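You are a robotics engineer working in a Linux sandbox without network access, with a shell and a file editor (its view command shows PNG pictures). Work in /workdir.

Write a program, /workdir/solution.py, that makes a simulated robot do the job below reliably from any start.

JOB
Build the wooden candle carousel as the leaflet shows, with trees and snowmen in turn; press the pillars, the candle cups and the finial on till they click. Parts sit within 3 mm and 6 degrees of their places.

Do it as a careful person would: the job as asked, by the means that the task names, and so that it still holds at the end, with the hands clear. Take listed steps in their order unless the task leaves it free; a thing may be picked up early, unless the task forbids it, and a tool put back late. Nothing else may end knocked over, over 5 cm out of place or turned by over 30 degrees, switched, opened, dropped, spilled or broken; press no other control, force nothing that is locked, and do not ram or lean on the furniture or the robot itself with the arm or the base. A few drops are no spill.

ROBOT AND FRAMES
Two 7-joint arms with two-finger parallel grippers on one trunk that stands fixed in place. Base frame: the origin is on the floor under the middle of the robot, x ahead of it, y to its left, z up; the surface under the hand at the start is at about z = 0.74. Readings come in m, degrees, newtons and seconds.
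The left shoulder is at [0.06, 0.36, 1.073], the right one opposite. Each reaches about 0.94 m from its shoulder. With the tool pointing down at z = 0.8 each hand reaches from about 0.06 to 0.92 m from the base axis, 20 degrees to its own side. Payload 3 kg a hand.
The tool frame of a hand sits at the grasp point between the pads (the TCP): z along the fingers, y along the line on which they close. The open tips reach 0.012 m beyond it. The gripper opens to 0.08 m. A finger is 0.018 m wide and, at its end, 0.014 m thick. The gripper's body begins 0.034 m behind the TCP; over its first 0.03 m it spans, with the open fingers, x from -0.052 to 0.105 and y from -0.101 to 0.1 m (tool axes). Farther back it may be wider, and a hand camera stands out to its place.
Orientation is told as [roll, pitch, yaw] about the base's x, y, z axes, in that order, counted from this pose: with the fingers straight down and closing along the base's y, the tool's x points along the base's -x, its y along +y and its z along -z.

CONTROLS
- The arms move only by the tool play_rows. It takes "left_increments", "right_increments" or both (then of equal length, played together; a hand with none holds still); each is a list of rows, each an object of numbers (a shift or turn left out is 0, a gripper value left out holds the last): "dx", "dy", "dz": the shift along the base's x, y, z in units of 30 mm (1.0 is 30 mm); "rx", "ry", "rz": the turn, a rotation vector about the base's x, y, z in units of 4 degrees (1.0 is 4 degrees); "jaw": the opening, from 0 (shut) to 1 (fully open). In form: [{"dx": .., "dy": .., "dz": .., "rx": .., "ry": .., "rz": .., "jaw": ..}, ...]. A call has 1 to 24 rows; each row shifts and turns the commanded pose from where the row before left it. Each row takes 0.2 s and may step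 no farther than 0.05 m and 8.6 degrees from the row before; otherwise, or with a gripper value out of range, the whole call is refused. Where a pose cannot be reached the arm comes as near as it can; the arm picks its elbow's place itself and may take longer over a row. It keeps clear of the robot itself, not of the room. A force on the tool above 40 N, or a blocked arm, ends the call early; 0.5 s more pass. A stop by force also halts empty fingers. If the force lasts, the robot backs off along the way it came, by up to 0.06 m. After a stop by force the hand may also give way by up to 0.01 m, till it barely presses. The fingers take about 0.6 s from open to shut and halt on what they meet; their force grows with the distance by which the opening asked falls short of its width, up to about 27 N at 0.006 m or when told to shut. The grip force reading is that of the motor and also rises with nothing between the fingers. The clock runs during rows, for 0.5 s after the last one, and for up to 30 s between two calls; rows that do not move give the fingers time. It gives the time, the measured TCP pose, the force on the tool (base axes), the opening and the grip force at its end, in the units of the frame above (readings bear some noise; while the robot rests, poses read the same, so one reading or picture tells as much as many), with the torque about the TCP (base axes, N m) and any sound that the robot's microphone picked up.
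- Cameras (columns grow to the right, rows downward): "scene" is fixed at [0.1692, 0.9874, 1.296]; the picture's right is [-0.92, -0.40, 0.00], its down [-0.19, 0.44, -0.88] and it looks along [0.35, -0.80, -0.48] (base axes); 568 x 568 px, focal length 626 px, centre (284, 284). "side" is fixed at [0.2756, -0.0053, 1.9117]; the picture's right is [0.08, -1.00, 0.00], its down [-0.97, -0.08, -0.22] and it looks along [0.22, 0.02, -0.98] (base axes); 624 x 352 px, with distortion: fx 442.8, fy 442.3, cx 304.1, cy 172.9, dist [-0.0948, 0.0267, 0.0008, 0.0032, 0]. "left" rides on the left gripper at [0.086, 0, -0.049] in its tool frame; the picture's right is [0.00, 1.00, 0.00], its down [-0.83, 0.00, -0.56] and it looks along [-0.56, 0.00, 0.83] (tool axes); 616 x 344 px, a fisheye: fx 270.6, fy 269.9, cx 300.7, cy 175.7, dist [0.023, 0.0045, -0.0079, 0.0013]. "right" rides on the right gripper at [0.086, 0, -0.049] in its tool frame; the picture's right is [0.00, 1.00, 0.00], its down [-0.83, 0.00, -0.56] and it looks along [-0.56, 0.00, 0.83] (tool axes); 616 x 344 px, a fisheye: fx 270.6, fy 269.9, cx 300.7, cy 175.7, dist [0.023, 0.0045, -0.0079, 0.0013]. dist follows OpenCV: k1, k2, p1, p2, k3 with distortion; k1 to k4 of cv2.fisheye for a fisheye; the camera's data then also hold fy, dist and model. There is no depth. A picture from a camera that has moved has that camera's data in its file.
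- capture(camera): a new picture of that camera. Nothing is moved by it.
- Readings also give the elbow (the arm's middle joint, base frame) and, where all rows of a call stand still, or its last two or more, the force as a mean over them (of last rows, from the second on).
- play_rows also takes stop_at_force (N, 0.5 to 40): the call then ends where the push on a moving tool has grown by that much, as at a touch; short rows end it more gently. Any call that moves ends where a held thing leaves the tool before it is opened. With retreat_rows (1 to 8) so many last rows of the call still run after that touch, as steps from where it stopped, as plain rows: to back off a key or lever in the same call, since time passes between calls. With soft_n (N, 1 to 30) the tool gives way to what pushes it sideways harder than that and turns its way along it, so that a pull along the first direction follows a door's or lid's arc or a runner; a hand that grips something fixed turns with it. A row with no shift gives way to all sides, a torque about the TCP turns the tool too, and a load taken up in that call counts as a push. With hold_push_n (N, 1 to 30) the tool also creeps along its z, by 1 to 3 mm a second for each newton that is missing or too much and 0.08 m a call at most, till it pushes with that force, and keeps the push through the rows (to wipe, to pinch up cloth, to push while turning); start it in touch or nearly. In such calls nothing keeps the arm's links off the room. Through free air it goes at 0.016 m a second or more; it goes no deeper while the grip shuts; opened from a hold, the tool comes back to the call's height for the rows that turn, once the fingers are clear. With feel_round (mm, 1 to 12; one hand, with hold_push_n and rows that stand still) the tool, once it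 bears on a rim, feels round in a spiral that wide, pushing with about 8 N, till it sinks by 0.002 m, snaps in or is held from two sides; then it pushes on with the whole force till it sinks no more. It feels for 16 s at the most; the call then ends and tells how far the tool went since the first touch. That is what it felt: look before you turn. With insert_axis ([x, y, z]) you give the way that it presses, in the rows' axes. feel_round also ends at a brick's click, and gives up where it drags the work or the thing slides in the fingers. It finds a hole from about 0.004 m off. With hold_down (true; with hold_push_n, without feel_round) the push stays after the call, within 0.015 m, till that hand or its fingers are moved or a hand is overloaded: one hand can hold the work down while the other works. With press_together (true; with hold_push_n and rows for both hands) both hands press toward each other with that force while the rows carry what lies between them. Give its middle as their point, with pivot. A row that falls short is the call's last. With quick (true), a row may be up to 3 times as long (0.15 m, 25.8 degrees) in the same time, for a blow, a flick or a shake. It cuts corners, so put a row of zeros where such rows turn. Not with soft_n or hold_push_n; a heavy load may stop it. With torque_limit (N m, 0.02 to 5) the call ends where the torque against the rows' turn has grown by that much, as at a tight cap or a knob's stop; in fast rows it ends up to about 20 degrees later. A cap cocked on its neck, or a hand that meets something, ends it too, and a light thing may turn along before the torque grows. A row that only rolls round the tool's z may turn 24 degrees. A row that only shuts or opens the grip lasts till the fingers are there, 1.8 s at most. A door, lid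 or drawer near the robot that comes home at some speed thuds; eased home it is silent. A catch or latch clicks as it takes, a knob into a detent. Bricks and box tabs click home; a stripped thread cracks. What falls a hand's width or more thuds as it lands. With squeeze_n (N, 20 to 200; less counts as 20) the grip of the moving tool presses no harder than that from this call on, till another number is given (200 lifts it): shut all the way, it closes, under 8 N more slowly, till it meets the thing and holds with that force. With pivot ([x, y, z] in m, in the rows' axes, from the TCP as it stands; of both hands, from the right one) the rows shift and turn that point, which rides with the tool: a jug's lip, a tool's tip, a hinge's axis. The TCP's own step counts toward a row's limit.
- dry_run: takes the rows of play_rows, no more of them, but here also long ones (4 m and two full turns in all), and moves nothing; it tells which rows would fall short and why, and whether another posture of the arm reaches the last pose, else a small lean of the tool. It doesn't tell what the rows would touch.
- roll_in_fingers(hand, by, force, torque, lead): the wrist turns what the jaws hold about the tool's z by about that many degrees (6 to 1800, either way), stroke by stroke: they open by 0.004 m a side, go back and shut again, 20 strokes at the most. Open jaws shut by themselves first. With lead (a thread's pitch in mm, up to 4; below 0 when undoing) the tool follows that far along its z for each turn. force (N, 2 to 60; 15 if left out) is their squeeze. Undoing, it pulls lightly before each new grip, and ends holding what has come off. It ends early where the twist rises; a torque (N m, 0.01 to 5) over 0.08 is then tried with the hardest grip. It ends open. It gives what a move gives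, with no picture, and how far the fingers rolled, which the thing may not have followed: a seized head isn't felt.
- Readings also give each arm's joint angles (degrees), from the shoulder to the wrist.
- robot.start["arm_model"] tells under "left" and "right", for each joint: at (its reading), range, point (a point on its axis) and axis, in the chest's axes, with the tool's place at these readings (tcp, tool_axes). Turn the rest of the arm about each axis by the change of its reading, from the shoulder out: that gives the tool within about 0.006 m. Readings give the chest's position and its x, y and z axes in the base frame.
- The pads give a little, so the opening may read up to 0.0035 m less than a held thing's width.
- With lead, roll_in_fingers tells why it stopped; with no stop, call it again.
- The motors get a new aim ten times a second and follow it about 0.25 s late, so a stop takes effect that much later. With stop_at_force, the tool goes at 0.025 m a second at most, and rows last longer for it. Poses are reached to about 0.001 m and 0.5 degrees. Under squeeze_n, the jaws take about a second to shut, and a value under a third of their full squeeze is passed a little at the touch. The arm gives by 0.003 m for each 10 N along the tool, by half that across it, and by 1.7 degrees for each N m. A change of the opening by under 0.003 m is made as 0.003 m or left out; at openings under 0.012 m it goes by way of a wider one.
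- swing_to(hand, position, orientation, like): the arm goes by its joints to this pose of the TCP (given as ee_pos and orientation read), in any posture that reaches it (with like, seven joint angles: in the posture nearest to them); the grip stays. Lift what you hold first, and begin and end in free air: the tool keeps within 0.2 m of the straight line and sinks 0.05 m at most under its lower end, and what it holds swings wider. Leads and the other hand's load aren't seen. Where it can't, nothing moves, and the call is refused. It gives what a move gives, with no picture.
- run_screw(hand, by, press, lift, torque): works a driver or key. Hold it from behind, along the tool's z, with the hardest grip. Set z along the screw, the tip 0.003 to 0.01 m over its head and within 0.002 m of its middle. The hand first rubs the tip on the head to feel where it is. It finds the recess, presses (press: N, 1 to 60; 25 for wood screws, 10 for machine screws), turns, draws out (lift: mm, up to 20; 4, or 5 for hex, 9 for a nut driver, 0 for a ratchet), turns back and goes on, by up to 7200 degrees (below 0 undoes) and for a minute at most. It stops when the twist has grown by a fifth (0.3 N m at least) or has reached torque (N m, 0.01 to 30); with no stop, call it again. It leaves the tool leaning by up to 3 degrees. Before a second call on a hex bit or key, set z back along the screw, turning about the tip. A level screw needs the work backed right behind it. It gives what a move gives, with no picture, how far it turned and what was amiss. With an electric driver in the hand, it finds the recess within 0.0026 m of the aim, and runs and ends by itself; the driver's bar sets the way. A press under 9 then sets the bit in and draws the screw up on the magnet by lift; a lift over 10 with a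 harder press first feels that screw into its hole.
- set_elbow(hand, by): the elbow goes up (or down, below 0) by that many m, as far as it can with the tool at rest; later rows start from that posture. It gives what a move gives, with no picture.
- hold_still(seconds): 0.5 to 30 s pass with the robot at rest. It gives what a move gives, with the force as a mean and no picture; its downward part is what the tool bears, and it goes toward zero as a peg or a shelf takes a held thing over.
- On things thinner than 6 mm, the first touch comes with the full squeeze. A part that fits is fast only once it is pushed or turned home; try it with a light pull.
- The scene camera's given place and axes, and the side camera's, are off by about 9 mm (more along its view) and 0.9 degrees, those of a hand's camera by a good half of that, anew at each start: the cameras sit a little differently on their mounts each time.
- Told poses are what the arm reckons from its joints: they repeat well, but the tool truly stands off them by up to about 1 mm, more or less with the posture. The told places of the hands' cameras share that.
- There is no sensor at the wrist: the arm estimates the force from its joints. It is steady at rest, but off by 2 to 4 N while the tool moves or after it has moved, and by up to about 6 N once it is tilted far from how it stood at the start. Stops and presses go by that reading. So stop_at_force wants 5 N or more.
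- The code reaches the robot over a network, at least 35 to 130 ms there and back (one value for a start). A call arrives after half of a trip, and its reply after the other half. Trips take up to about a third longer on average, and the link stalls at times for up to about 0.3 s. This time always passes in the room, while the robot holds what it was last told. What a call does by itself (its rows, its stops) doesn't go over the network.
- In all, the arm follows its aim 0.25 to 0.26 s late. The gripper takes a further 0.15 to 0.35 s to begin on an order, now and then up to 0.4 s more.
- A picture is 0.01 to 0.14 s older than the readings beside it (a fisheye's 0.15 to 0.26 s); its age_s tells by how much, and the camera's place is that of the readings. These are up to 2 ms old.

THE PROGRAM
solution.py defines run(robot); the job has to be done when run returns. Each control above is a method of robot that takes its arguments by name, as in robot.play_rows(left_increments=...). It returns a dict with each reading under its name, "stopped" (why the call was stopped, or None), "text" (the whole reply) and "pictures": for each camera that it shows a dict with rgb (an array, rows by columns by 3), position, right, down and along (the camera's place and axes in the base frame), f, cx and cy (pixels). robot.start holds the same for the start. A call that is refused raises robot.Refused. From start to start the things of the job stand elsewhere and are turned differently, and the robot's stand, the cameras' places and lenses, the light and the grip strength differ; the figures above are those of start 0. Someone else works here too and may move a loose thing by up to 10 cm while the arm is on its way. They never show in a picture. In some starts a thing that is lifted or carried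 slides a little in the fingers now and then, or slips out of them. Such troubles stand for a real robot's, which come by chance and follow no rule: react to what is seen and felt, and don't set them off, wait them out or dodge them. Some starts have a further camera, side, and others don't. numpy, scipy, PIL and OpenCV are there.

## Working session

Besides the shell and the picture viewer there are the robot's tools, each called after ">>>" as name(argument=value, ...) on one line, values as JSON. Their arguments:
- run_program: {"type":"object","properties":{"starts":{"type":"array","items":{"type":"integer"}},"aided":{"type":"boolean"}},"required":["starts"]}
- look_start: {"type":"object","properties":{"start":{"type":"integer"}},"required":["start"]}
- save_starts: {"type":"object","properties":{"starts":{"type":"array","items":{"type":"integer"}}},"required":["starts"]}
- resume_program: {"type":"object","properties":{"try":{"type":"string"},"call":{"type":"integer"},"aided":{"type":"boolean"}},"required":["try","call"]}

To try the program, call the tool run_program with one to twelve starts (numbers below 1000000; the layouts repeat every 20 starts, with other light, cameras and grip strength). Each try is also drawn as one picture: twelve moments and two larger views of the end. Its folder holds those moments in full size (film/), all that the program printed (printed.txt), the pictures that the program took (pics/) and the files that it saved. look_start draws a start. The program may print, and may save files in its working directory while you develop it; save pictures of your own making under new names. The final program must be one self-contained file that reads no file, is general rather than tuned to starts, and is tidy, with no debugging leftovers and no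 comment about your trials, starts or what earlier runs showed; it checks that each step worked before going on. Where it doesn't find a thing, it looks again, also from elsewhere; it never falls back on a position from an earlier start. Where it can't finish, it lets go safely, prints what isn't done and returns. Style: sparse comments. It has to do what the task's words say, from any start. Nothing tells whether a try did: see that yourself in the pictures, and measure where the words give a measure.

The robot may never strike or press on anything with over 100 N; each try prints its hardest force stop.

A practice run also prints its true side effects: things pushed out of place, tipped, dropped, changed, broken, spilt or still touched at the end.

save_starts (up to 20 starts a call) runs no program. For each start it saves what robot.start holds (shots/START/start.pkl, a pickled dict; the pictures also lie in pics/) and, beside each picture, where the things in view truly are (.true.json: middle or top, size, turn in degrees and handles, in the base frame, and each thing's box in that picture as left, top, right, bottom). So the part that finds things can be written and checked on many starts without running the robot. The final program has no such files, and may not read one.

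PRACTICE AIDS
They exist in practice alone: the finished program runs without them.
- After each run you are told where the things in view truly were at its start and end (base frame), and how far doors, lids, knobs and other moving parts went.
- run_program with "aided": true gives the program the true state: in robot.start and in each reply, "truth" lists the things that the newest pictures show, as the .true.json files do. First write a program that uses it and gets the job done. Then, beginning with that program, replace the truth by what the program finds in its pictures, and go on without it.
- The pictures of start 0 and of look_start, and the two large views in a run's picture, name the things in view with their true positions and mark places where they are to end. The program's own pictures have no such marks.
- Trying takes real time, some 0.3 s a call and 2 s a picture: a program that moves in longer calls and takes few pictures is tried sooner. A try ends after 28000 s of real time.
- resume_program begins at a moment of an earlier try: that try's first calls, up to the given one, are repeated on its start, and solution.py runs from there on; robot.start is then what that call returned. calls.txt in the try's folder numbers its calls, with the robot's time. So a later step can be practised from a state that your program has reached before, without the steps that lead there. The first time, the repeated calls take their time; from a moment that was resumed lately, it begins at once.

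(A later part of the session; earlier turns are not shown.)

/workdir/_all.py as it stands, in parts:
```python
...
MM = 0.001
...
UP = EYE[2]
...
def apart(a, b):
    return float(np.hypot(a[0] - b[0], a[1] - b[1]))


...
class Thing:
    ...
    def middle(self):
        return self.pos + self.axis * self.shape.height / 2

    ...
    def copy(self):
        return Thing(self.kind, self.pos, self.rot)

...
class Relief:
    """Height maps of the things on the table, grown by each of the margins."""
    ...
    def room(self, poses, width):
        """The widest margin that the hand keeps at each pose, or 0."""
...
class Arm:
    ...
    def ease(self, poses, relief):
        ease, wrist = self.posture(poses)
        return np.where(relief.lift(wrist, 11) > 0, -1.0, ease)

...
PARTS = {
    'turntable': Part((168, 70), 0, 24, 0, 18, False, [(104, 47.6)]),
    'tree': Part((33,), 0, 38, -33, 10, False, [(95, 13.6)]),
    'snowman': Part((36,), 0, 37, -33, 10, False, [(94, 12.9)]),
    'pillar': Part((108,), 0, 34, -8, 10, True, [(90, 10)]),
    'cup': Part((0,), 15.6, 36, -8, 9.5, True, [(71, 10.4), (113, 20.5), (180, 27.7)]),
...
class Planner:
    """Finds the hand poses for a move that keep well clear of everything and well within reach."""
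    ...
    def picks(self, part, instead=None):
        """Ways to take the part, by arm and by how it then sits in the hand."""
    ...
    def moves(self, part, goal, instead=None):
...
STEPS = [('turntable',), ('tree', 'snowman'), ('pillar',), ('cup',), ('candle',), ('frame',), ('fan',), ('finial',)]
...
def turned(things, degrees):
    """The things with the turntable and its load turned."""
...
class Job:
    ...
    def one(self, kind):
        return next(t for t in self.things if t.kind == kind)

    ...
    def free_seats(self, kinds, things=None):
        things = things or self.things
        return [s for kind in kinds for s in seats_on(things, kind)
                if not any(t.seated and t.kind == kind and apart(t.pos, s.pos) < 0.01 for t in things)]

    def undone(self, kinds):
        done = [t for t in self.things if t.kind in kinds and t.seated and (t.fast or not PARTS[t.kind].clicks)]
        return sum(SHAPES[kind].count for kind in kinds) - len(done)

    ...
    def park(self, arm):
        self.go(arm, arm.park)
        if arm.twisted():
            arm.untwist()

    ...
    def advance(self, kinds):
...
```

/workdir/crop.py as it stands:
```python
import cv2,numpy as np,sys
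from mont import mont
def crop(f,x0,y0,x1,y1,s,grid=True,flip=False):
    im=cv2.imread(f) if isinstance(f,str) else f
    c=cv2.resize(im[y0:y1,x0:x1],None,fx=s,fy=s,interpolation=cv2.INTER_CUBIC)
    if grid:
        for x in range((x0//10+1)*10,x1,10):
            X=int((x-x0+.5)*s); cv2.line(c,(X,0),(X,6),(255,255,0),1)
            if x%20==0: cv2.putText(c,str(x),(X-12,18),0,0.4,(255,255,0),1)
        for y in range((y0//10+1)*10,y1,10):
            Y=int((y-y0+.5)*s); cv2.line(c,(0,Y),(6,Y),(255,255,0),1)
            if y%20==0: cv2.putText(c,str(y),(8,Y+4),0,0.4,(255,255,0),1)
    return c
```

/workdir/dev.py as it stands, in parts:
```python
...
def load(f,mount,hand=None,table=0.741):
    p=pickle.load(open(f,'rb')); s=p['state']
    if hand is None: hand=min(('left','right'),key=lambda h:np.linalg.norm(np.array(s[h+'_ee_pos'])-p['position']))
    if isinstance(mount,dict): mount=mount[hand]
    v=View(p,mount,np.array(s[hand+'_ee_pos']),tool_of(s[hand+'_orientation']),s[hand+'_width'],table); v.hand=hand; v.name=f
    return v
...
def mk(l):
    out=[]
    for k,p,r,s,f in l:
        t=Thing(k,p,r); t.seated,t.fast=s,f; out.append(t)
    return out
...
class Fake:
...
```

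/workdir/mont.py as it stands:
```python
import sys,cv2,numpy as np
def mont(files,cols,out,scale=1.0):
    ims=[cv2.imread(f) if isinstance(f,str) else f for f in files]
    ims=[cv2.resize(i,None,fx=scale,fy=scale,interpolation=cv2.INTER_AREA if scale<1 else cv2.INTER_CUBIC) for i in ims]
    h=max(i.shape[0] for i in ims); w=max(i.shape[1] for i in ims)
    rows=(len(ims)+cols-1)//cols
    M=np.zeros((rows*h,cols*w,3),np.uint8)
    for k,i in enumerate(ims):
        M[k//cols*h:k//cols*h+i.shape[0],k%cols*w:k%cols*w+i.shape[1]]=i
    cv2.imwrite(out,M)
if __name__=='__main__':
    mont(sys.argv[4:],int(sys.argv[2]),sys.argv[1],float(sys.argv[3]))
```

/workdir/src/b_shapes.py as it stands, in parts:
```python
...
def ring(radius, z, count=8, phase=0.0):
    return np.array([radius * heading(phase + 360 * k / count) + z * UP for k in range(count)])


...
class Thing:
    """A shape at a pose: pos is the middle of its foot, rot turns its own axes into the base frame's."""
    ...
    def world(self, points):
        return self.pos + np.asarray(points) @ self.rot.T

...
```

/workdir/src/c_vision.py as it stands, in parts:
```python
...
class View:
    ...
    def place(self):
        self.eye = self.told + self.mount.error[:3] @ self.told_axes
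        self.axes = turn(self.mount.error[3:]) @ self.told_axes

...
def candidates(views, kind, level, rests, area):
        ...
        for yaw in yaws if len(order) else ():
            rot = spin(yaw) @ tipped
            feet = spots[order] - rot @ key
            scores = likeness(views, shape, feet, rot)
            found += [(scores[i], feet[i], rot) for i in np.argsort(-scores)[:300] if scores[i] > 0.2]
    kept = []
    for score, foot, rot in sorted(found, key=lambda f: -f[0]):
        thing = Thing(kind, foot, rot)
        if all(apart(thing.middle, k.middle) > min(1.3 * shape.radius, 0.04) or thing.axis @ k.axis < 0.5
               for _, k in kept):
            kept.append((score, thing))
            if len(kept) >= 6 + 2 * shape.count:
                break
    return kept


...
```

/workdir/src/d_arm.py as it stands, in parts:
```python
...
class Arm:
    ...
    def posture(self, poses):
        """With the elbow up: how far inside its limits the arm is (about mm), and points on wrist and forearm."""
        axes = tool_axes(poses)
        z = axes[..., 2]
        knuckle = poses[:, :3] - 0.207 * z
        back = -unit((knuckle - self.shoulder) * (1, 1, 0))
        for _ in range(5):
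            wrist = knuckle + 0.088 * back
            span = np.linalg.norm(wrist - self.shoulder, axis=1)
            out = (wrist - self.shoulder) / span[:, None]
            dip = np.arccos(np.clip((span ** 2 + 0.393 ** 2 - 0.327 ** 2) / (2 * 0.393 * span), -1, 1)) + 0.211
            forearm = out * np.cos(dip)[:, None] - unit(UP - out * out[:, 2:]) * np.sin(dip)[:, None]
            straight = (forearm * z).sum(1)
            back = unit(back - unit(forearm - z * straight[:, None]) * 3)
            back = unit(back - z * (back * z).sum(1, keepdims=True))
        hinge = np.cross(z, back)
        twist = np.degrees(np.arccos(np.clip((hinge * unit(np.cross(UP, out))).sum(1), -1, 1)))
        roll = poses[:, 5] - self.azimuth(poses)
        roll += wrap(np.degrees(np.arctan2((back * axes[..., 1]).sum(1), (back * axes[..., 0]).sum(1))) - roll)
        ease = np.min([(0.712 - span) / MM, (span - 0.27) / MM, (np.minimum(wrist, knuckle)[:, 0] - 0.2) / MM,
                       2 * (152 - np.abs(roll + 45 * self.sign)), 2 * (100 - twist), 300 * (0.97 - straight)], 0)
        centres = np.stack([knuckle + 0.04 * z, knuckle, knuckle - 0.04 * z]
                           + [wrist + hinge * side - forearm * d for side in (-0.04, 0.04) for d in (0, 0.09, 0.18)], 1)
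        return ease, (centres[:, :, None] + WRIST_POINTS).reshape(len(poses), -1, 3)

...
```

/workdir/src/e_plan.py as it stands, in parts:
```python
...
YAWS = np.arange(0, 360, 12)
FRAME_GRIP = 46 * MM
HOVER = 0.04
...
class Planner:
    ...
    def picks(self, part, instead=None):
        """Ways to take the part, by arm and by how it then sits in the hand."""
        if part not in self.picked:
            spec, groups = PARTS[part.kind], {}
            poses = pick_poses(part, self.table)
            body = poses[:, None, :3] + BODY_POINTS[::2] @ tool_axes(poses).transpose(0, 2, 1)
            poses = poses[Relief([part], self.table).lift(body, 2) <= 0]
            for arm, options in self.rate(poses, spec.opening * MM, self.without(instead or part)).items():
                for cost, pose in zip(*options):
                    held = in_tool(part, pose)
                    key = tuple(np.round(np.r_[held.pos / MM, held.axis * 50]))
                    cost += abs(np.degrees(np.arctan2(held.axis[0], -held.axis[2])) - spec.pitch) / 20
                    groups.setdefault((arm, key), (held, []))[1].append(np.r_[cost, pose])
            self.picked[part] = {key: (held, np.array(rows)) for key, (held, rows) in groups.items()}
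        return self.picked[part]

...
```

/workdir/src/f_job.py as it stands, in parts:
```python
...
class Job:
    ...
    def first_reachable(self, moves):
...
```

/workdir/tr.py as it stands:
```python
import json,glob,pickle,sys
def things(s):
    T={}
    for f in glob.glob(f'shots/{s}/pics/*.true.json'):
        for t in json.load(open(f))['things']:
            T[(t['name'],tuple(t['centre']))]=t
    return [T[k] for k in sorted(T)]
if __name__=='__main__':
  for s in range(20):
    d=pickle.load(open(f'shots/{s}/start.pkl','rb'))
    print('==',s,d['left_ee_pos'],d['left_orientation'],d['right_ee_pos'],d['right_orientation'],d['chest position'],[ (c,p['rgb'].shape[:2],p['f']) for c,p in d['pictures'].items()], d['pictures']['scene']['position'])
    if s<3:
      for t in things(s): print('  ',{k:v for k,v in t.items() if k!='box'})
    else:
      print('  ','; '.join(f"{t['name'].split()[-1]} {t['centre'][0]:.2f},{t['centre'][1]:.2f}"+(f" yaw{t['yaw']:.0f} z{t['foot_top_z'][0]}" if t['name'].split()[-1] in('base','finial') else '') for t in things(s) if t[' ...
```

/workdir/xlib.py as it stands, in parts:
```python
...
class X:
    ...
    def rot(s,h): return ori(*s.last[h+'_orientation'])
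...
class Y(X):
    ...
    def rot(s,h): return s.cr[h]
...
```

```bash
    def first_reachable(self, moves):
        for move in moves[:10]:
            arm, spec = move.arm, PARTS[move.part.kind]
            others = Relief([t for t in self.things if t is not move.part], self.table)
            there = arm.route(arm.pose, move.pick, others, spec.opening * MM)
            carry = arm.route(move.pick, raised(move.place, spec.depth * MM + HOVER), others, spec.opening * MM,
                              in_tool(move.part, move.pick))
            if there is not None and carry is not None and arm.can_follow(there, np.vstack([carry, move.place])):
                return move
        return None

    def advance(self, kinds):
        unpressed = [t for t in self.things if t.kind in kinds and t.seated and PARTS[t.kind].clicks and not t.fast]
        if unpressed:
            return self.press(unpressed[0])
        parts, seats = self.loose(kinds), self.free_seats(kinds)
        if not parts or not seats:
            raise Trouble('a part is missing')
        planner = Planner(self.arms, self.things, self.table)
        moves = planner.direct(parts, seats)
        cost = moves[0].cost if moves else 99
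        if cost > 4 and kinds[0] in ('tree', 'cup', 'candle'):
            options = []
            for angle in range(-160, 181, 20) if kinds[0] == 'tree' else (-40, -20, 20, 40):
                planner.suppose(turned(self.things, angle))
                options += [(m.cost + 1.5 + abs(angle) / 180, angle)
                            for m in planner.direct(parts, self.free_seats(kinds, planner.things))[:1]]
            note('turn options', cost, sorted(options)[:3])
            if options and min(options)[0] < cost:
                self.turn_table(min(options)[1])
            seats = self.free_seats(kinds)
            planner = Planner(self.arms, self.things, self.table)
            moves = planner.direct(parts, seats)
        move = self.first_reachable(moves)
        if move is None or move.cost > 12:
            relay = self.first_reachable(sorted(sum((planner.relays(p, seats, self.area) for p in parts[:2]), []),
                                                key=lambda m: m.cost))
            if relay is not None and (move is None or relay.cost < move.cost):
                move = relay
        if move is None:
            raise Trouble(f'no way to move the {parts[0].kind}')
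        note('move', move)
        self.take(move)
        if move.goal in seats:
            self.fit(move.arm, move.goal, move.place[5])
        else:
            self.set_down(move.arm, move.goal, move.place)

    def free_hand(self, arm):
        """Sets down on a free spot whatever the hand still holds, and lifts the hand."""
        arm.pose = arm.measured
        if arm.held and arm.width > 0.002:
            arm.move(raised(arm.pose, 0.02), 0.005)
            planner, kind = Planner([arm], self.things, self.table), arm.held.kind
            options = []
            for spot in planner.free_spots(kind, self.area, arm.pose, 5):
                for rest, yaw in [((0, 0), 0)] + list(itertools.product(PARTS[kind].rests, range(0, 360, 45))):
                    goal = resting(kind, spot, self.table, rest, yaw)
                    rated = planner.rate(place_poses(arm.held, goal), PARTS[kind].opening * MM, planner.relief)
                    options += [(cost + goal.tip / 20 + abs(pose[5] - arm.pose[5]) / 200, goal, pose)
                                for cost, pose in zip(*rated.get(arm, ((), ())))]
            if options:
                self.set_down(arm, *min(options, key=lambda o: o[0])[1:])
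        arm.held = None
        if arm.width < 0.024:
            arm.jaws(0.03)
        arm.follow(at_height(arm.pose, max(arm.pose[2], self.table + 0.26)), 0.02)

    def build(self):
        for arm in self.arms:
            arm.follow(at_height(arm.pose, max(arm.pose[2], TRAVEL_HEIGHT)))
        setbacks, in_a_row, lost = 0, 0, True
        note('resume', self)
        while setbacks < 25 and in_a_row < 5:
            try:
                if lost:
                    for arm in self.arms:
                        self.free_hand(arm)
                    self.survey(in_a_row and in_a_row - 1)
                    lost = False
                if self.area is None:
                    self.calibrate()
                kinds = next((kinds for kinds in STEPS if self.undone(kinds)), None)
                if kinds is None:
                    return
                note('state', self)
                left = self.undone(kinds)
                self.advance(kinds)
                if self.undone(kinds) < left:
                    in_a_row = 0
                else:
                    setbacks += 0.5
            except Trouble as trouble:
                print(f'{trouble}; looking again')
                note('TROUBLE', trouble)
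                setbacks, in_a_row, lost = setbacks + 1, in_a_row + 1, True


def run(robot):
    job = Job(robot)
    job.build()
    for arm in job.arms:
        try:
            job.free_hand(arm)
            job.park(arm)
        except Trouble as trouble:
            print(trouble)
    left = [' and '.join(kinds) for kinds in STEPS if job.undone(kinds)]
    print('Not done: ' + ', '.join(left) if left else 'The carousel is built.')
EOF
cat > devnote.py <<'EOF'


import pickle as _pk, time as _time, os as _os
_LOG = None
_N = {'pic': 0, 'state': 0, 't0': _time.time(), 't': 0.0}
def _f(x):
    if isinstance(x, Thing):
        return '<%s %.1f %.1f %.1f tip%.1f %.1f%s>' % (x.kind, *(x.pos * 1000), x.tip, x.yaw if x.tip < 20 and x.shape.period else bearing(x.axis), ' S' * x.seated)
    if isinstance(x, Move):
        return 'cost %.1f %s %s pick %s -> %s place %s' % (x.cost, x.arm.side, _f(x.part), _f(x.pick), _f(x.goal), _f(x.place))
    if isinstance(x, (float, np.floating)): return '%.2f' % x
    if isinstance(x, np.ndarray) and x.shape == (6,) and abs(x[2]) > 0.6 and abs(x[2]) < 1.4 and abs(x[0]) < 1.1: return '[%.1f %.1f %.1f|%.1f %.1f %.1f]' % (*(x[:3] * 1000), *x[3:])
    if isinstance(x, (np.ndarray, list, tuple)): return '[' + ' '.join(map(_f, x)) + ']'
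    return str(x)
def note(tag, *a):
    global _LOG
    if _os.environ.get('NOTE') == 'off': return
    if _LOG is None: _LOG = open('log.txt', 'w') if not _os.environ.get('NOTE') else __import__('sys').stdout
    if tag == 'resume':
        return
    if tag == 'play':
        arm, n, o = a; r = arm.reading; s = arm.side; _N['t'] = r['time_s']
        a = (s[0], n, o or '', arm.measured, 'F', r[s + '_ft_force'], 'w%.1f' % (arm.width * 1000), 'q', [round(q) for q in r[s + '_joint angles']], (r['stopped'] or '')[:70], r.get('heard') or '', [k for k in r if 'reach' in k] or '')
        tag = '  play'
    if tag == 'picture':
        arm, p, pose = a; _N['pic'] += 1
        d = {k: v for k, v in p.items() if k != 'rgb'}
        job = _N.get('job')
        th = [(t.kind, t.pos, t.rot, t.seated, t.fast) for t in job.things] if job else []
        _os.makedirs('views', exist_ok=True)
        _pk.dump(dict(pic=d, png=cv2.imencode('.png', p['rgb'])[1], pose=pose, width=arm.width, side=arm.side, error=arm.mount.error, things=th, table=job.table if job else 0.741,
                      held=(arm.held.kind, arm.held.pos, arm.held.rot) if arm.held else None), open('views/%03d.pkl' % _N['pic'], 'wb'))
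        a = (_N['pic'],)
    if tag == 'job':
        _N['job'] = a[0]; return
    if tag == 'state':
        job = a[0]; _N['state'] += 1
        _os.makedirs('views', exist_ok=True)
        _pk.dump(dict(things=[(t.kind, t.pos, t.rot, t.seated, t.fast) for t in job.things], table=job.table, area=job.area, time=_N['t'],
                      arms=[(m.pose, m.mount.error) for m in job.arms]), open('views/state%02d.pkl' % _N['state'], 'wb'))
        a = (_N['state'], 'real %.0f' % (_time.time() - _N['t0']))
    print('%.1f' % _N['t'], tag, *map(_f, a), file=_LOG, flush=True)
EOF
sed -i 's/^    job = Job(robot)$/    job = Job(robot)\n    note("job", job)/' src/f_job.py
cat > build.py <<'EOF'
import glob,sys,re
src=''.join(open(f).read() for f in sorted(glob.glob('/workdir/src/[a-z]_*.py')))
if len(sys.argv)>1 and sys.argv[1]=='final':
    src=''.join(l for l in src.splitlines(True) if not l.lstrip().startswith('note('))
else:
    src+=open('/workdir/devnote.py').read()
    for f in sys.argv[1:]: src+=open(f).read()
open('/workdir/solution.py','w').write(src); compile(src,'s','exec'); print(len(src.splitlines()),'lines')
EOF
python3 - <<'EOF'
s=open('/workdir/dev.py').read()
s=s.replace("open('/workdir/_all.py','w').write(_src)","os.environ.setdefault('NOTE','print')\nopen('/workdir/_all.py','w').write(_src+open('/workdir/devnote.py').read())")
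s+='''
def mk(l):
    out=[]
    for k,p,r,s,f in l:
        t=Thing(k,p,r); t.seated,t.fast=s,f; out.append(t)
    return out
def lv(run,n):
    d=pickle.load(open(glob.glob(f'/workdir/runs/{run}*')[0]+'/views/%03d.pkl'%n,'rb')); m=Mount(); m.error=d['error'].copy(); m.known=True
    v=View(dict(d['pic'],rgb=cv2.imdecode(d['png'],1)),m,d['pose'][:3],tool_axes(d['pose']),d['width'],d['table']); v.things=mk(d['things']); v.pose=d['pose']; v.side=d['side']; v.table=d['table']
    v.held=Thing(d['held'][0],v.tcp+v.tool@d['held'][1],v.tool@d['held'][2]) if d['held'] else None
    return v
class Fake:
    class Refused(Exception): pass
    def __init__(s,n=0): s.start=pickle.load(open(f'/workdir/shots/{n}/start.pkl','rb'))
from _all import _f as fmt
'''
open('/workdir/dev.py','w').write(s)
EOF
cat > t9.py <<'EOF'
from dev import *
import t3
W={}
for s in map(int,sys.argv[1:]):
    job=Job(Fake(s%20)); vs=t3.views(s); t0=time.time(); print('==',s)
    try: job.locate(vs)
    except Trouble as e: print('TROUBLE',e)
    print('%.1fs'%(time.time()-t0))
    pickle.dump([(t.kind,t.pos,t.rot,t.seated,t.fast) for t in job.things],open(f'world{s}.pkl','wb'))
EOF
python3 t9.py 102 108 | cut -c1-250
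```

```text
== 102
0.0 found base [0.77 <base 603.2 183.8 741.5 tip0.0 3.6>]
0.0 found leaflet [0.72 <leaflet 758.2 155.7 741.7 tip0.0 2.6>]
0.0 found rack [0.59 <rack 610.9 -99.2 741.2 tip0.0 -0.1>]
0.0 found turntable [0.77 <turntable 651.9 387.4 741.2 tip0.0 8.6>]
0.0 found fan [0.77 <fan 435.5 583.4 740.7 tip0.0 12.3>]
0.0 found frame [0.83 <frame 760.5 559.2 741.1 tip0.0 41.7>]
0.0 found pillar [0.76 <pillar 642.8 -189.5 749.0 tip0.0 0.0> 0.72 <pillar 642.8 -69.6 749.6 tip0.0 0.0> 0.71 <pillar 643.0 -9.6 748.7 tip0.0 0.0> 0.67 <pillar 642.8 -129.6 749.0 tip0.0 0.0>]
0.0 found cup [0.78 <cup 460.5 -0.6 741.3 tip0.0 0.0> 0.73 <cup 704.6 18.1 740.6 tip0.0 0.0> 0.72 <cup 428.4 60.1 741.5 tip0.0 0.0> 0.68 <cup 411.5 -270.5 741.7 tip0.0 0.0>]
0.0 found candle [0.92 <candle 578.9 -189.8 748.5 tip0.0 0.0> 0.90 <candle 579.0 -129.7 748.1 tip0.0 0.0> 0.88 <candle 579.0 -9.6 748.5 tip0.0 0.0> 0.87 <candle 579.1 -69.6 748.5 tip0.0 0.0>]
0.0 found tree [0.73 <tree 525.6 -32.4 741.1 tip0.0 0.0> 0.70 <tree 469.0 -128.7 741.1 tip0.0 0.0>]
0.0 found snowman [0.64 <snowman 470.0 -192.1 741.4 tip0.0 0.0> 0.60 <snowman 413.4 149.6 741.5 tip0.0 0.0>]
0.0 found finial [0.92 <finial 337.7 73.4 749.5 tip82.3 41.3>]
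13.5s
== 108
0.0 found base [0.67 <base 691.8 177.4 741.2 tip0.0 67.4>]
0.0 found leaflet [0.63 <leaflet 877.4 205.6 740.6 tip0.0 2.8>]
0.0 found rack [0.37 <rack 720.2 -101.5 740.2 tip0.0 179.8>]
0.0 found turntable [0.66 <turntable 764.1 402.4 741.0 tip0.0 10.2>]
0.0 found fan [0.85 <fan 538.2 555.2 740.0 tip0.0 8.8>]
0.0 found frame [0.80 <frame 774.2 640.0 741.0 tip0.0 4.4>]
0.0 found pillar [0.83 <pillar 743.7 -191.9 748.3 tip0.0 0.0> 0.74 <pillar 744.0 -131.7 748.1 tip0.0 0.0> 0.72 <pillar 744.0 -71.7 748.1 tip0.0 0.0> 0.71 <pillar 743.8 -11.8 748.5 tip0.0 0.0>]
0.0 found cup [0.64 <cup 487.5 -69.9 740.8 tip0.0 0.0> 0.61 <cup 584.7 -290.4 741.4 tip0.0 0.0> 0.58 <cup 496.6 58.0 740.4 tip0.0 0.0> 0.58 <cup 558.1 -169.7 741.1 tip0.0 0.0>]
0.0 found candle [0.78 <candle 679.6 -191.6 747.7 tip0.0 0.0> 0.76 <candle 679.7 -131.6 747.0 tip0.0 0.0> 0.72 <candle 679.6 -11.8 747.9 tip0.0 0.0> 0.71 <candle 680.1 -71.5 747.4 tip0.0 0.0>]
0.0 found tree [0.77 <tree 835.3 -174.1 741.4 tip0.0 0.0> 0.63 <tree 614.9 -71.2 741.1 tip0.0 0.0>]
0.0 found snowman [0.55 <snowman 466.8 -6.7 740.8 tip0.0 0.0> 0.47 <snowman 566.7 -102.4 741.4 tip0.0 0.0>]
0.0 found finial [0.72 <finial 493.0 296.6 749.8 tip84.3 110.5>]
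15.4s
```

```bash
cd /workdir && python3 - <<'EOF'
p='src/c_vision.py'; s=open(p).read()
s=s.replace("""        if all(apart(thing.middle, k.middle) > min(1.3 * shape.radius, 0.04) or thing.axis @ k.axis < 0.5
               for _, k in kept):""","""        front = 0 if kind == 'rack' else 2
        if all(apart(thing.middle, k.middle) > min(1.3 * shape.radius, 0.04) or rot[:, front] @ k.rot[:, front] < 0.5
               for _, k in kept):""")
open(p,'w').write(s)
EOF
(python3 t9.py 100 101 103 104 108 > /tmp/a.txt &  python3 t9.py 105 106 107 109 > /tmp/b.txt; wait); grep -h "==\|rack\|finial\|TROU\|snowman" /tmp/a.txt /tmp/b.txt | cut -c1-150
cat > t10.py <<'EOF'
from dev import *
import _all
os.environ['NOTE']='off'
def sim(s):
    job=Job(Fake(s%20)); job.things=mk(pickle.load(open(f'world{s}.pkl','rb')))
    job.area=cv2.convexHull(np.float32([t.middle[:2] for t in job.things if t.kind!='leaflet']))
    out=[]
    for a in job.arms: a.pose=a.park.copy(); a.can_follow=lambda *l:True
    def take(m):
        job.things.remove(m.part); job.m=m
        r=Relief(job.things,job.table); op=PARTS[m.part.kind].opening*MM
        out.append('%s %s c%.1f p%d r%d/%d e%d/%d'%(m.part.kind[:4],m.arm.side[0],m.cost,m.place[4],*r.room(np.array([m.pick,m.place]),op),*m.arm.ease(np.array([m.pick,m.place]),r)))
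    def fit(arm,seat,yaw):
        t=seat.copy(); t.seated=t.fast=True; job.things.append(t)
    def set_down(arm,goal,place): job.things.append(goal.copy()); out[-1]='RELAY '+out[-1]
    def tt(a): job.things=turned(job.things,a); out.append('turn %d'%a)
    job.take,job.fit,job.set_down,job.turn_table=take,fit,set_down,tt
    t0=time.time()
    for i in range(30):
        kinds=next((k for k in STEPS if job.undone(k)),None)
        if kinds is None: break
        try: job.advance(kinds)
        except Trouble as e: out.append('TROUBLE '+str(e)); break
    print(s,'%.0fs'%(time.time()-t0),' | '.join(out),flush=True)
if __name__=='__main__':
    for s in map(int,sys.argv[1:]): sim(s)
EOF
(python3 t10.py 100 101 > /tmp/a.txt 2>&1 &  python3 t10.py 102 103 > /tmp/b.txt 2>&1; wait); cat /tmp/a.txt /tmp/b.txt
```

```text
== 100
0.0 found rack [0.63 <rack 546.7 -268.3 739.8 tip0.0 -6.1>]
0.0 found snowman [0.77 <snowman 685.7 -231.4 739.8 tip0.0 0.0> 0.58 <snowman 338.3 -73.4 739.5 tip0.0 0.0>]
0.0 found finial [0.84 <finial 326.7 99.4 748.8 tip84.4 -117.5>]
== 101
0.0 found rack [0.52 <rack 626.0 -127.8 740.0 tip0.0 5.9>]
0.0 found snowman [0.64 <snowman 455.1 8.0 740.4 tip0.0 0.0> 0.61 <snowman 471.0 221.0 741.1 tip0.0 0.0>]
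0.0 found finial [0.88 <finial 438.3 159.7 750.0 tip84.3 -39.4>]
== 103
0.0 found rack [0.49 <rack 607.8 -127.5 742.1 tip0.0 1.0>]
0.0 found snowman [0.58 <snowman 483.0 -349.8 741.9 tip0.0 0.0> 0.46 <snowman 366.1 142.9 743.0 tip0.0 0.0>]
0.0 found finial [0.67 <finial 483.0 307.8 750.9 tip85.3 69.2>]
== 104
0.0 found rack [0.63 <rack 605.4 -160.6 741.3 tip0.0 1.7>]
0.0 found snowman [0.64 <snowman 377.4 -72.2 741.4 tip0.0 0.0> 0.60 <snowman 370.4 -247.8 741.6 tip0.0 0.0>]
0.0 found finial [0.98 <finial 416.4 262.3 750.2 tip83.8 -118.6>]
== 108
0.0 found rack [0.58 <rack 712.0 -101.6 741.0 tip0.0 -0.3>]
0.0 found snowman [0.55 <snowman 466.8 -6.7 740.8 tip0.0 0.0> 0.47 <snowman 566.7 -102.4 741.4 tip0.0 0.0>]
0.0 found finial [0.72 <finial 493.0 296.6 749.8 tip84.3 110.5>]
== 105
0.0 found rack [0.45 <rack 567.5 -93.7 741.0 tip0.0 3.5>]
0.0 found snowman [0.44 <snowman 394.4 -25.4 741.1 tip0.0 0.0> 0.38 <snowman 361.6 -86.0 741.4 tip0.0 0.0>]
0.0 found finial [0.86 <finial 427.0 389.7 749.5 tip83.9 38.3>]
== 106
0.0 found rack [0.51 <rack 573.6 -145.7 741.6 tip0.0 2.9>]
0.0 found snowman [0.69 <snowman 696.9 -67.6 742.2 tip0.0 0.0> 0.58 <snowman 435.7 -94.6 741.7 tip0.0 0.0>]
0.0 found finial [0.94 <finial 483.6 322.3 750.8 tip84.1 117.2>]
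== 107
0.0 found rack [0.63 <rack 626.6 -83.4 741.1 tip0.0 0.4>]
0.0 found snowman [0.79 <snowman 777.2 172.5 740.9 tip0.0 0.0> 0.65 <snowman 422.0 14.3 741.0 tip0.0 0.0>]
0.0 found finial [0.96 <finial 388.5 83.6 749.5 tip83.2 26.6>]
== 109
0.0 found rack [0.61 <rack 660.0 -200.5 740.4 tip0.0 -0.0>]
0.0 found snowman [0.62 <snowman 526.8 -118.7 741.1 tip0.0 0.0> 0.60 <snowman 552.2 -305.2 741.0 tip0.0 0.0>]
0.0 found finial [0.95 <finial 514.8 224.0 749.2 tip83.8 68.4>]
100 18s turn l c0.0 p0 r16/16 e66/79 | tree r c0.4 p-36 r16/11 e67/114 | snow l c1.3 p-33 r16/7 e78/116 | turn -80 | tree l c0.8 p-36 r11/11 e68/96 | RELAY snow r c33.1 p24 r11/16 e66/60 | turn -60 | snow l c3.5 p-33 r16/4 e66/59 | pill l c0.1 p-8 r16/16 e54/55 | pill r c0.4 p-16 r16/16 e70/71 | pill r c0.3 p-8 r16/11 e54/71 | pill r c0.4 p-8 r16/11 e61/84 | cup l c0.7 p-16 r16/11 e85/65 | cup l c2.5 p24 r11/11 e54/108 | cup l c3.2 p-30 r16/11 e30/53 | cup r c3.3 p40 r11/11 e62/50 | cand r c0.8 p-16 r11/16 e58/73 | cand l c1.4 p-33 r16/16 e59/67 | cand r c1.6 p-33 r16/11 e86/62 | cand r c2.6 p40 r16/16 e55/57 | fram l c1.7 p-24 r16/7 e65/133 | fan l c1.5 p24 r16/11 e56/123 | fini l c5.4 p-44 r16/11 e52/99
101 17s turn l c0.0 p0 r16/16 e92/85 | snow l c0.5 p-36 r16/11 e74/85 | tree r c0.7 p-36 r16/11 e77/46 | turn 80 | snow r c0.5 p-36 r16/11 e62/72 | turn 80 | tree r c3.0 p-33 r16/4 e72/77 | pill l c0.0 p-8 r16/16 e65/66 | pill r c0.0 p-8 r16/16 e57/63 | pill r c0.1 p-8 r16/16 e57/56 | pill r c0.1 p-8 r16/16 e61/60 | cup l c1.4 p-8 r16/7 e49/47 | cup r c1.7 p-36 r16/11 e90/78 | cup l c2.0 p-30 r16/11 e39/87 | cup r c2.1 p-16 r16/11 e55/37 | cand l c0.8 p-16 r16/16 e66/44 | cand l c0.8 p-16 r11/16 e87/50 | cand r c1.0 p-8 r16/11 e53/48 | cand r c1.3 p-8 r16/11 e55/49 | fram l c4.3 p-16 r16/4 e37/125 | fan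 l c1.4 p16 r16/11 e45/133 | RELAY fini r c3.7 p31 r16/16 e97/59 | fini r c0.6 p55 r11/11 e61/59
102 20s turn l c0.0 p0 r16/16 e70/75 | snow l c0.5 p-36 r16/11 e64/103 | turn 60 | snow r c0.9 p-36 r11/11 e84/68 | tree l c4.5 p-30 r11/4 e36/69 | RELAY tree r c12.4 p0 r7/16 e19/49 | turn -20 | tree r c3.4 p-33 r16/7 e61/25 | pill r c0.1 p-8 r16/16 e59/70 | pill l c0.1 p-8 r16/16 e53/56 | pill l c0.2 p-8 r16/16 e72/69 | pill r c0.3 p-8 r16/16 e58/50 | cup r c1.3 p-8 r16/7 e59/47 | cup r c1.3 p-24 r16/11 e57/60 | cup l c1.5 p-24 r16/11 e65/47 | cup l c1.9 p24 r16/11 e92/61 | cand l c0.5 p-8 r16/11 e81/59 | cand r c0.5 p-8 r16/11 e58/64 | cand l c0.9 p-24 r16/16 e62/55 | cand r c1.1 p-8 r16/11 e55/56 | fram l c1.9 p-24 r16/7 e51/120 | fan l c1.3 p16 r16/11 e48/128 | fini r c0.9 p58 r16/11 e51/63
103 16s turn l c0.0 p0 r16/16 e67/81 | snow l c0.4 p-36 r16/11 e73/99 | tree r c1.3 p-33 r16/7 e50/55 | turn 80 | snow r c1.0 p-33 r16/7 e75/79 | turn 80 | tree r c1.0 p-33 r16/7 e74/77 | pill l c0.0 p-8 r16/16 e71/71 | pill r c0.1 p-8 r16/16 e59/70 | pill r c0.1 p-8 r16/16 e59/60 | pill r c0.3 p-8 r16/11 e57/97 | cup l c1.0 p-8 r16/7 e85/67 | cup l c1.3 p-24 r16/11 e66/66 | cup r c2.0 p-36 r16/11 e72/45 | cup r c2.3 p-16 r16/11 e57/39 | cand l c0.7 p-16 r16/11 e59/55 | cand l c0.6 p-8 r16/11 e64/47 | cand r c1.0 p-8 r16/11 e59/45 | cand r c1.4 p-16 r16/16 e57/46 | fram l c2.1 p-24 r16/7 e43/114 | fan l c1.3 p16 r16/11 e49/141 | fini l c0.3 p55 r16/11 e60/95
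```

```bash
cd /workdir && cat > t11.py <<'EOF'
from dev import *
job=Job(Fake(0)); job.things=mk(pickle.load(open('world102.pkl','rb')))
b=job.one('base'); t=job.one('turntable'); t.pos=b.pos+UP*.0243; t.seated=True
P=Planner(job.arms,job.things,job.table); f=job.one('fan'); s=job.free_seats(['fan'])[0]
for (a,k),(h,r) in P.picks(f).items(): print(a.side,k,len(r),r[:,0].min().round(1))
for m in P.moves(f,s): print(fmt(m))
EOF
python3 t11.py | cut -c1-220 | head -40
```

```text
left (np.float64(22.0), np.float64(0.0), np.float64(30.0), np.float64(-29.0), np.float64(-0.0), np.float64(-40.0)) 15 1.8
left (np.float64(20.0), np.float64(0.0), np.float64(31.0), np.float64(-27.0), np.float64(0.0), np.float64(-42.0)) 14 1.6
left (np.float64(18.0), np.float64(-0.0), np.float64(32.0), np.float64(-25.0), np.float64(0.0), np.float64(-43.0)) 14 1.5
left (np.float64(15.0), np.float64(0.0), np.float64(33.0), np.float64(-20.0), np.float64(0.0), np.float64(-46.0)) 14 1.2
left (np.float64(10.0), np.float64(-0.0), np.float64(34.0), np.float64(-14.0), np.float64(0.0), np.float64(-48.0)) 13 1.0
left (np.float64(5.0), np.float64(0.0), np.float64(35.0), np.float64(-7.0), np.float64(-0.0), np.float64(-50.0)) 10 3.0
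left (np.float64(-5.0), np.float64(-0.0), np.float64(35.0), np.float64(7.0), np.float64(0.0), np.float64(-50.0)) 16 3.0
left (np.float64(-10.0), np.float64(0.0), np.float64(34.0), np.float64(14.0), np.float64(0.0), np.float64(-48.0)) 20 1.0
left (np.float64(-15.0), np.float64(0.0), np.float64(33.0), np.float64(20.0), np.float64(0.0), np.float64(-46.0)) 22 1.2
left (np.float64(-19.0), np.float64(0.0), np.float64(31.0), np.float64(26.0), np.float64(0.0), np.float64(-42.0)) 22 1.6
left (np.float64(-24.0), np.float64(-0.0), np.float64(28.0), np.float64(32.0), np.float64(0.0), np.float64(-38.0)) 20 2.0
cost 2.1 left <fan 435.5 583.4 740.7 tip0.0 12.3> pick [435.5 583.4 777.5|0.0 -36.0 -108.0] -> <fan 603.2 183.8 912.8 tip0.0 53.6> place [603.2 183.8 949.6|0.0 -36.0 -108.0]
cost 1.9 left <fan 435.5 583.4 740.7 tip0.0 12.3> pick [435.5 583.4 777.5|0.0 -33.0 -84.0] -> <fan 603.2 183.8 912.8 tip0.0 53.6> place [603.2 183.8 949.6|0.0 -33.0 -84.0]
cost 1.8 left <fan 435.5 583.4 740.7 tip0.0 12.3> pick [435.5 583.4 777.4|0.0 -30.0 -108.0] -> <fan 603.2 183.8 912.8 tip0.0 53.6> place [603.2 183.8 949.5|0.0 -30.0 -108.0]
cost 1.5 left <fan 435.5 583.4 740.7 tip0.0 12.3> pick [435.5 583.4 777.1|0.0 -24.0 -120.0] -> <fan 603.2 183.8 912.8 tip0.0 53.6> place [603.2 183.8 949.3|0.0 -24.0 -120.0]
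cost 1.3 left <fan 435.5 583.4 740.7 tip0.0 12.3> pick [435.5 583.4 776.5|0.0 -16.0 -132.0] -> <fan 603.2 183.8 912.8 tip0.0 53.6> place [603.2 183.8 948.7|0.0 -16.0 -132.0]
cost 3.3 left <fan 435.5 583.4 740.7 tip0.0 12.3> pick [435.5 583.4 775.6|0.0 -8.0 -144.0] -> <fan 603.2 183.8 912.8 tip0.0 53.6> place [603.2 183.8 947.8|0.0 -8.0 -144.0]
cost 3.3 left <fan 435.5 583.4 740.7 tip0.0 12.3> pick [435.5 583.4 775.6|0.0 8.0 36.0] -> <fan 603.2 183.8 912.8 tip0.0 53.6> place [603.2 183.8 947.8|0.0 8.0 36.0]
cost 1.3 left <fan 435.5 583.4 740.7 tip0.0 12.3> pick [435.5 583.4 776.5|0.0 16.0 36.0] -> <fan 603.2 183.8 912.8 tip0.0 53.6> place [603.2 183.8 948.7|0.0 16.0 36.0]
cost 1.5 left <fan 435.5 583.4 740.7 tip0.0 12.3> pick [435.5 583.4 777.1|0.0 24.0 0.0] -> <fan 603.2 183.8 912.8 tip0.0 53.6> place [603.2 183.8 949.3|0.0 24.0 0.0]
cost 1.9 left <fan 435.5 583.4 740.7 tip0.0 12.3> pick [435.5 583.4 777.5|0.0 32.0 -0.0] -> <fan 603.2 183.8 912.8 tip0.0 53.6> place [603.2 183.8 949.6|0.0 32.0 -0.0]
cost 2.3 left <fan 435.5 583.4 740.7 tip0.0 12.3> pick [435.5 583.4 777.5|0.0 40.0 36.0] -> <fan 603.2 183.8 912.8 tip0.0 53.6> place [603.2 183.8 949.6|0.0 40.0 36.0]
```

```bash
cd /workdir && python3 - <<'EOF'
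p='src/d_arm.py'; s=open(p).read()
s=s.replace("300 * (0.97 - straight)","300 * (1.08 - straight)")
open(p,'w').write(s)
p='src/e_plan.py'; s=open(p).read()
s=s.replace("FRAME_GRIP = 46 * MM","FRAME_GRIP = 48 * MM")
s=s.replace("- spec.pitch) / 20","- spec.pitch) / (4 if part.kind == 'frame' else 20)")
open(p,'w').write(s)
p='src/f_job.py'; s=open(p).read()
s=s.replace("""        if move is None or move.cost > 12:
            relay = self.first_reachable(sorted(sum((planner.relays(p, seats, self.area) for p in parts[:2]), []),
                                                key=lambda m: m.cost))
            if relay is not None and (move is None or relay.cost < move.cost):
                move = relay
""","""        if move is None or move.cost > 5:
            ends = seats
            if kinds[0] == 'tree':
                planner = Planner(self.arms, [t for t in self.things if not (t.seated and t.kind in kinds)], self.table)
                ends = [Thing(kind, p) for kind in kinds for p in self.one('turntable').world(ring(FIGURE_RING, DISC_TOP) * MM)]
            relays = [m for part in ([move.part] if move else parts) for m in planner.relays(part, ends, self.area)]
            relay = self.first_reachable(sorted(relays, key=lambda m: m.cost))
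            if relay is not None and (move is None or relay.cost + 2.5 < move.cost):
                move = relay
""")
open(p,'w').write(s)
EOF
(python3 t10.py 100 104 105 106 > /tmp/a.txt 2>&1 &  python3 t10.py 102 107 108 109 > /tmp/b.txt 2>&1; wait); cat /tmp/a.txt /tmp/b.txt | tr '|' '\n' | awk '/^1[0-9][0-9]|RELAY|TROU|fini|fan|fram|Error|File/ || $3~/^c([3-9]\.|[0-9][0-9])/' | tr '\n' '|' | sed 's/|1\([0-9][0-9]\) /\n1\1 /g'; python3 build.py
```

```text
100 22s turn l c0.0 p0 r16/16 e75/112 | RELAY snow r c2.5 p0 r11/16 e73/53 | snow l c3.0 p-33 r16/4 e68/65 | fram l c1.3 p-16 r16/7 e79/139 | fan l c1.1 p16 r16/11 e55/149 | fini l c5.4 p-44 r16/11 e52/99
104 17s turn l c0.0 p0 r16/16 e108/114 | tree r c4.5 p-30 r16/4 e75/35 | fram l c1.5 p-16 r16/7 e55/134 | fan l c0.7 p8 r16/11 e55/129 | fini r c2.8 p59 r16/11 e24/71
105 20s turn l c0.0 p0 r16/16 e94/73 | RELAY tree l c2.0 p-8 r11/16 e60/74 | fram l c1.5 p-16 r16/7 e57/102 | fan l c1.1 p16 r16/11 e64/136 | fini l c0.7 p53 r11/11 e56/61
106 19s turn l c0.0 p0 r16/16 e75/76 | RELAY snow r c2.0 p-8 r16/16 e67/59 | snow l c3.2 p-33 r16/4 e117/71 | fram l c1.4 p-16 r16/7 e86/111 | fan l c0.8 p16 r16/16 e65/134 | fini l c2.8 p68 r16/7 e32/139
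102 18s turn l c0.0 p0 r16/16 e103/108 | tree r c3.6 p-30 r11/4 e97/76 | RELAY tree l c2.8 p-8 r11/16 e44/58 | tree l c3.0 p-33 r16/4 e99/71 | fram l c1.4 p-16 r16/7 e81/129 | fan l c0.8 p8 r16/11 e50/119 | fini l c0.6 p58 r16/11 e61/70
107 18s turn l c0.0 p0 r16/16 e123/110 | snow r c3.0 p-36 r16/7 e36/34 | tree l c4.2 p-30 r7/4 e65/57 | RELAY tree r c2.7 p-8 r11/16 e41/56 | tree r c3.3 p-33 r16/4 e44/77 | fram l c1.3 p-16 r16/7 e102/130 | fan l c0.9 p8 r16/11 e48/157 | RELAY fini l c4.1 p14 r16/16 e33/59 | fini l c0.6 p61 r16/11 e95/95
108 24s turn l c0.0 p0 r16/16 e93/136 | RELAY tree l c1.7 p-16 r16/16 e61/64 | tree l c3.0 p-33 r16/4 e110/89 | RELAY tree r c4.4 p16 r11/16 e34/86 | cup l c3.2 p-8 r16/7 e68/21 | fram l c1.6 p-16 r16/7 e41/58 | fan l c0.5 p0 r16/16 e41/133 | fini l c1.9 p60 r16/11 e31/69
109 18s turn l c0.0 p0 r16/16 e55/105 | snow l c4.3 p-33 r16/4 e34/64 | fram l c1.7 p-16 r16/7 e51/135 | fan l c0.3 p0 r16/16 e44/111 | fini l c0.6 p59 r16/11 e73/105|1656 lines
```

>>> run_program(starts=[104,109])

```text
start 104: the program ran to its end; ended at 615 s after 298 calls; force stops 0; side effects: none; picture: runs/007_start104/film.png
truly, at the start (base frame, m): carousel base middle [0.602, 0.12, 0.761], turned -79.0 degrees; carousel turntable middle [0.668, 0.372, 0.835], turned -91.0 degrees; wooden snowman middle [0.377, -0.073, 0.77], turned -15.0 degrees; red candle middle [0.57, -0.072, 0.779], turned -88.0 degrees; wooden fir tree middle [0.403, -0.161, 0.771], turned 178.0 degrees; red candle middle [0.572, -0.132, 0.779], turned -88.0 degrees; wooden snowman middle [0.37, -0.249, 0.77], turned 178.0 degrees; red candle middle [0.574, -0.192, 0.779], turned -88.0 degrees; wooden fir tree middle [0.372, -0.34, 0.771], turned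 126.0 degrees; red candle middle [0.576, -0.252, 0.779], turned -88.0 degrees; carousel top frame middle [0.777, 0.512, 0.751], turned 103.0 degrees; carousel fan middle [0.494, 0.509, 0.757], turned -95.0 degrees; carousel pillar middle [0.634, -0.07, 0.81], turned -88.0 degrees; candle cup middle [0.706, -0.136, 0.754], turned 47.0 degrees; carousel pillar middle [0.636, -0.13, 0.81], turned -88.0 degrees; candle cup middle [0.497, -0.17, 0.754], turned 134.0 degrees
truly, at the end (base frame, m): carousel base middle [0.602, 0.12, 0.761], turned -79.0 degrees; carousel turntable middle [0.602, 0.12, 0.86], turned 168.0 degrees; wooden snowman middle [0.595, 0.089, 0.804], turned -140.0 degrees; red candle middle [0.57, -0.072, 0.779], turned -88.0 degrees; wooden fir tree middle [0.697, 0.097, 0.771], turned -73.0 degrees; red candle middle [0.572, -0.132, 0.779], turned -88.0 degrees; wooden snowman middle [0.609, 0.152, 0.804], turned -170.0 degrees; red candle middle [0.574, -0.192, 0.779], turned -88.0 degrees; wooden fir tree middle [0.571, 0.127, 0.805], turned 1.0 degrees; red candle middle [0.576, -0.252, 0.779], turned -88.0 degrees; carousel top frame middle [0.777, 0.512, 0.751], turned 103.0 degrees; carousel fan middle [0.494, 0.509, 0.757], turned -95.0 degrees; carousel pillar middle [0.634, -0.07, 0.81], turned -88.0 degrees; candle cup middle [0.706, -0.136, 0.754], turned 47.0 degrees; carousel pillar middle [0.636, -0.13, 0.81], turned -88.0 degrees; candle cup middle [0.497, -0.17, 0.754], turned 134.0 degrees
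the right arm stopped: out of reach; looking again
no way to move the tree; looking again
no way to move the tree; looking again
no way to move the tree; looking again
no way to move the tree; looking again
Not done: tree and snowman, pillar, cup, candle, frame, fan, finial

start 109: the program ran to its end; ended at 1119 s after 602 calls; force stops 0; side effects: none; picture: runs/007_start109/film.png
truly, at the start (base frame, m): carousel base middle [0.528, 0.055, 0.761], turned 174.0 degrees; carousel turntable middle [0.74, 0.057, 0.835], turned -66.0 degrees; wooden snowman middle [0.527, -0.118, 0.77], turned 55.0 degrees; red candle middle [0.628, -0.11, 0.779], turned -90.0 degrees; wooden fir tree middle [0.592, -0.414, 0.771], turned -138.0 degrees; red candle middle [0.628, -0.17, 0.779], turned -90.0 degrees; wooden snowman middle [0.552, -0.305, 0.77], turned 0.0 degrees; red candle middle [0.628, -0.23, 0.779], turned -90.0 degrees; wooden fir tree middle [0.484, -0.283, 0.771], turned 69.0 degrees; red candle middle [0.628, -0.29, 0.779], turned -90.0 degrees; carousel top frame middle [0.879, 0.378, 0.751], turned 16.0 degrees; carousel fan middle [0.563, 0.53, 0.757], turned -18.0 degrees; carousel pillar middle [0.692, -0.11, 0.81], turned -90.0 degrees; candle cup middle [0.469, -0.184, 0.754], turned 120.0 degrees; carousel pillar middle [0.692, -0.17, 0.81], turned -90.0 degrees; candle cup middle [0.765, -0.111, 0.754], turned 170.0 degrees
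truly, at the end (base frame, m): carousel base middle [0.528, 0.056, 0.761], turned 174.0 degrees; carousel turntable middle [0.528, 0.056, 0.86], turned 176.0 degrees; wooden snowman middle [0.531, 0.088, 0.804], turned 115.0 degrees; red candle middle [0.538, 0.144, 0.81], turned -90.0 degrees; wooden fir tree middle [0.496, 0.058, 0.805], turned 105.0 degrees; red candle middle [0.44, 0.065, 0.81], turned -53.0 degrees; wooden snowman middle [0.525, 0.024, 0.804], turned 171.0 degrees; red candle middle [0.519, -0.032, 0.81], turned -90.0 degrees; wooden fir tree middle [0.56, 0.053, 0.805], turned -49.0 degrees; red candle middle [0.616, 0.047, 0.81], turned -77.0 degrees; carousel top frame middle [0.529, 0.056, 0.888], turned -96.0 degrees; carousel fan middle [0.528, 0.055, 0.929], turned -11.0 degrees; carousel pillar middle [0.58, 0.098, 0.825], turned -90.0 degrees; candle cup middle [0.537, 0.144, 0.776], turned 36.0 degrees; carousel pillar middle [0.477, 0.014, 0.825], turned -89.0 degrees; candle cup middle [0.441, 0.065, 0.776], turned 168.0 degrees
the cup is not where it was; looking again
the fan is not in the fingers as it should be; looking again
The carousel is built.
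```

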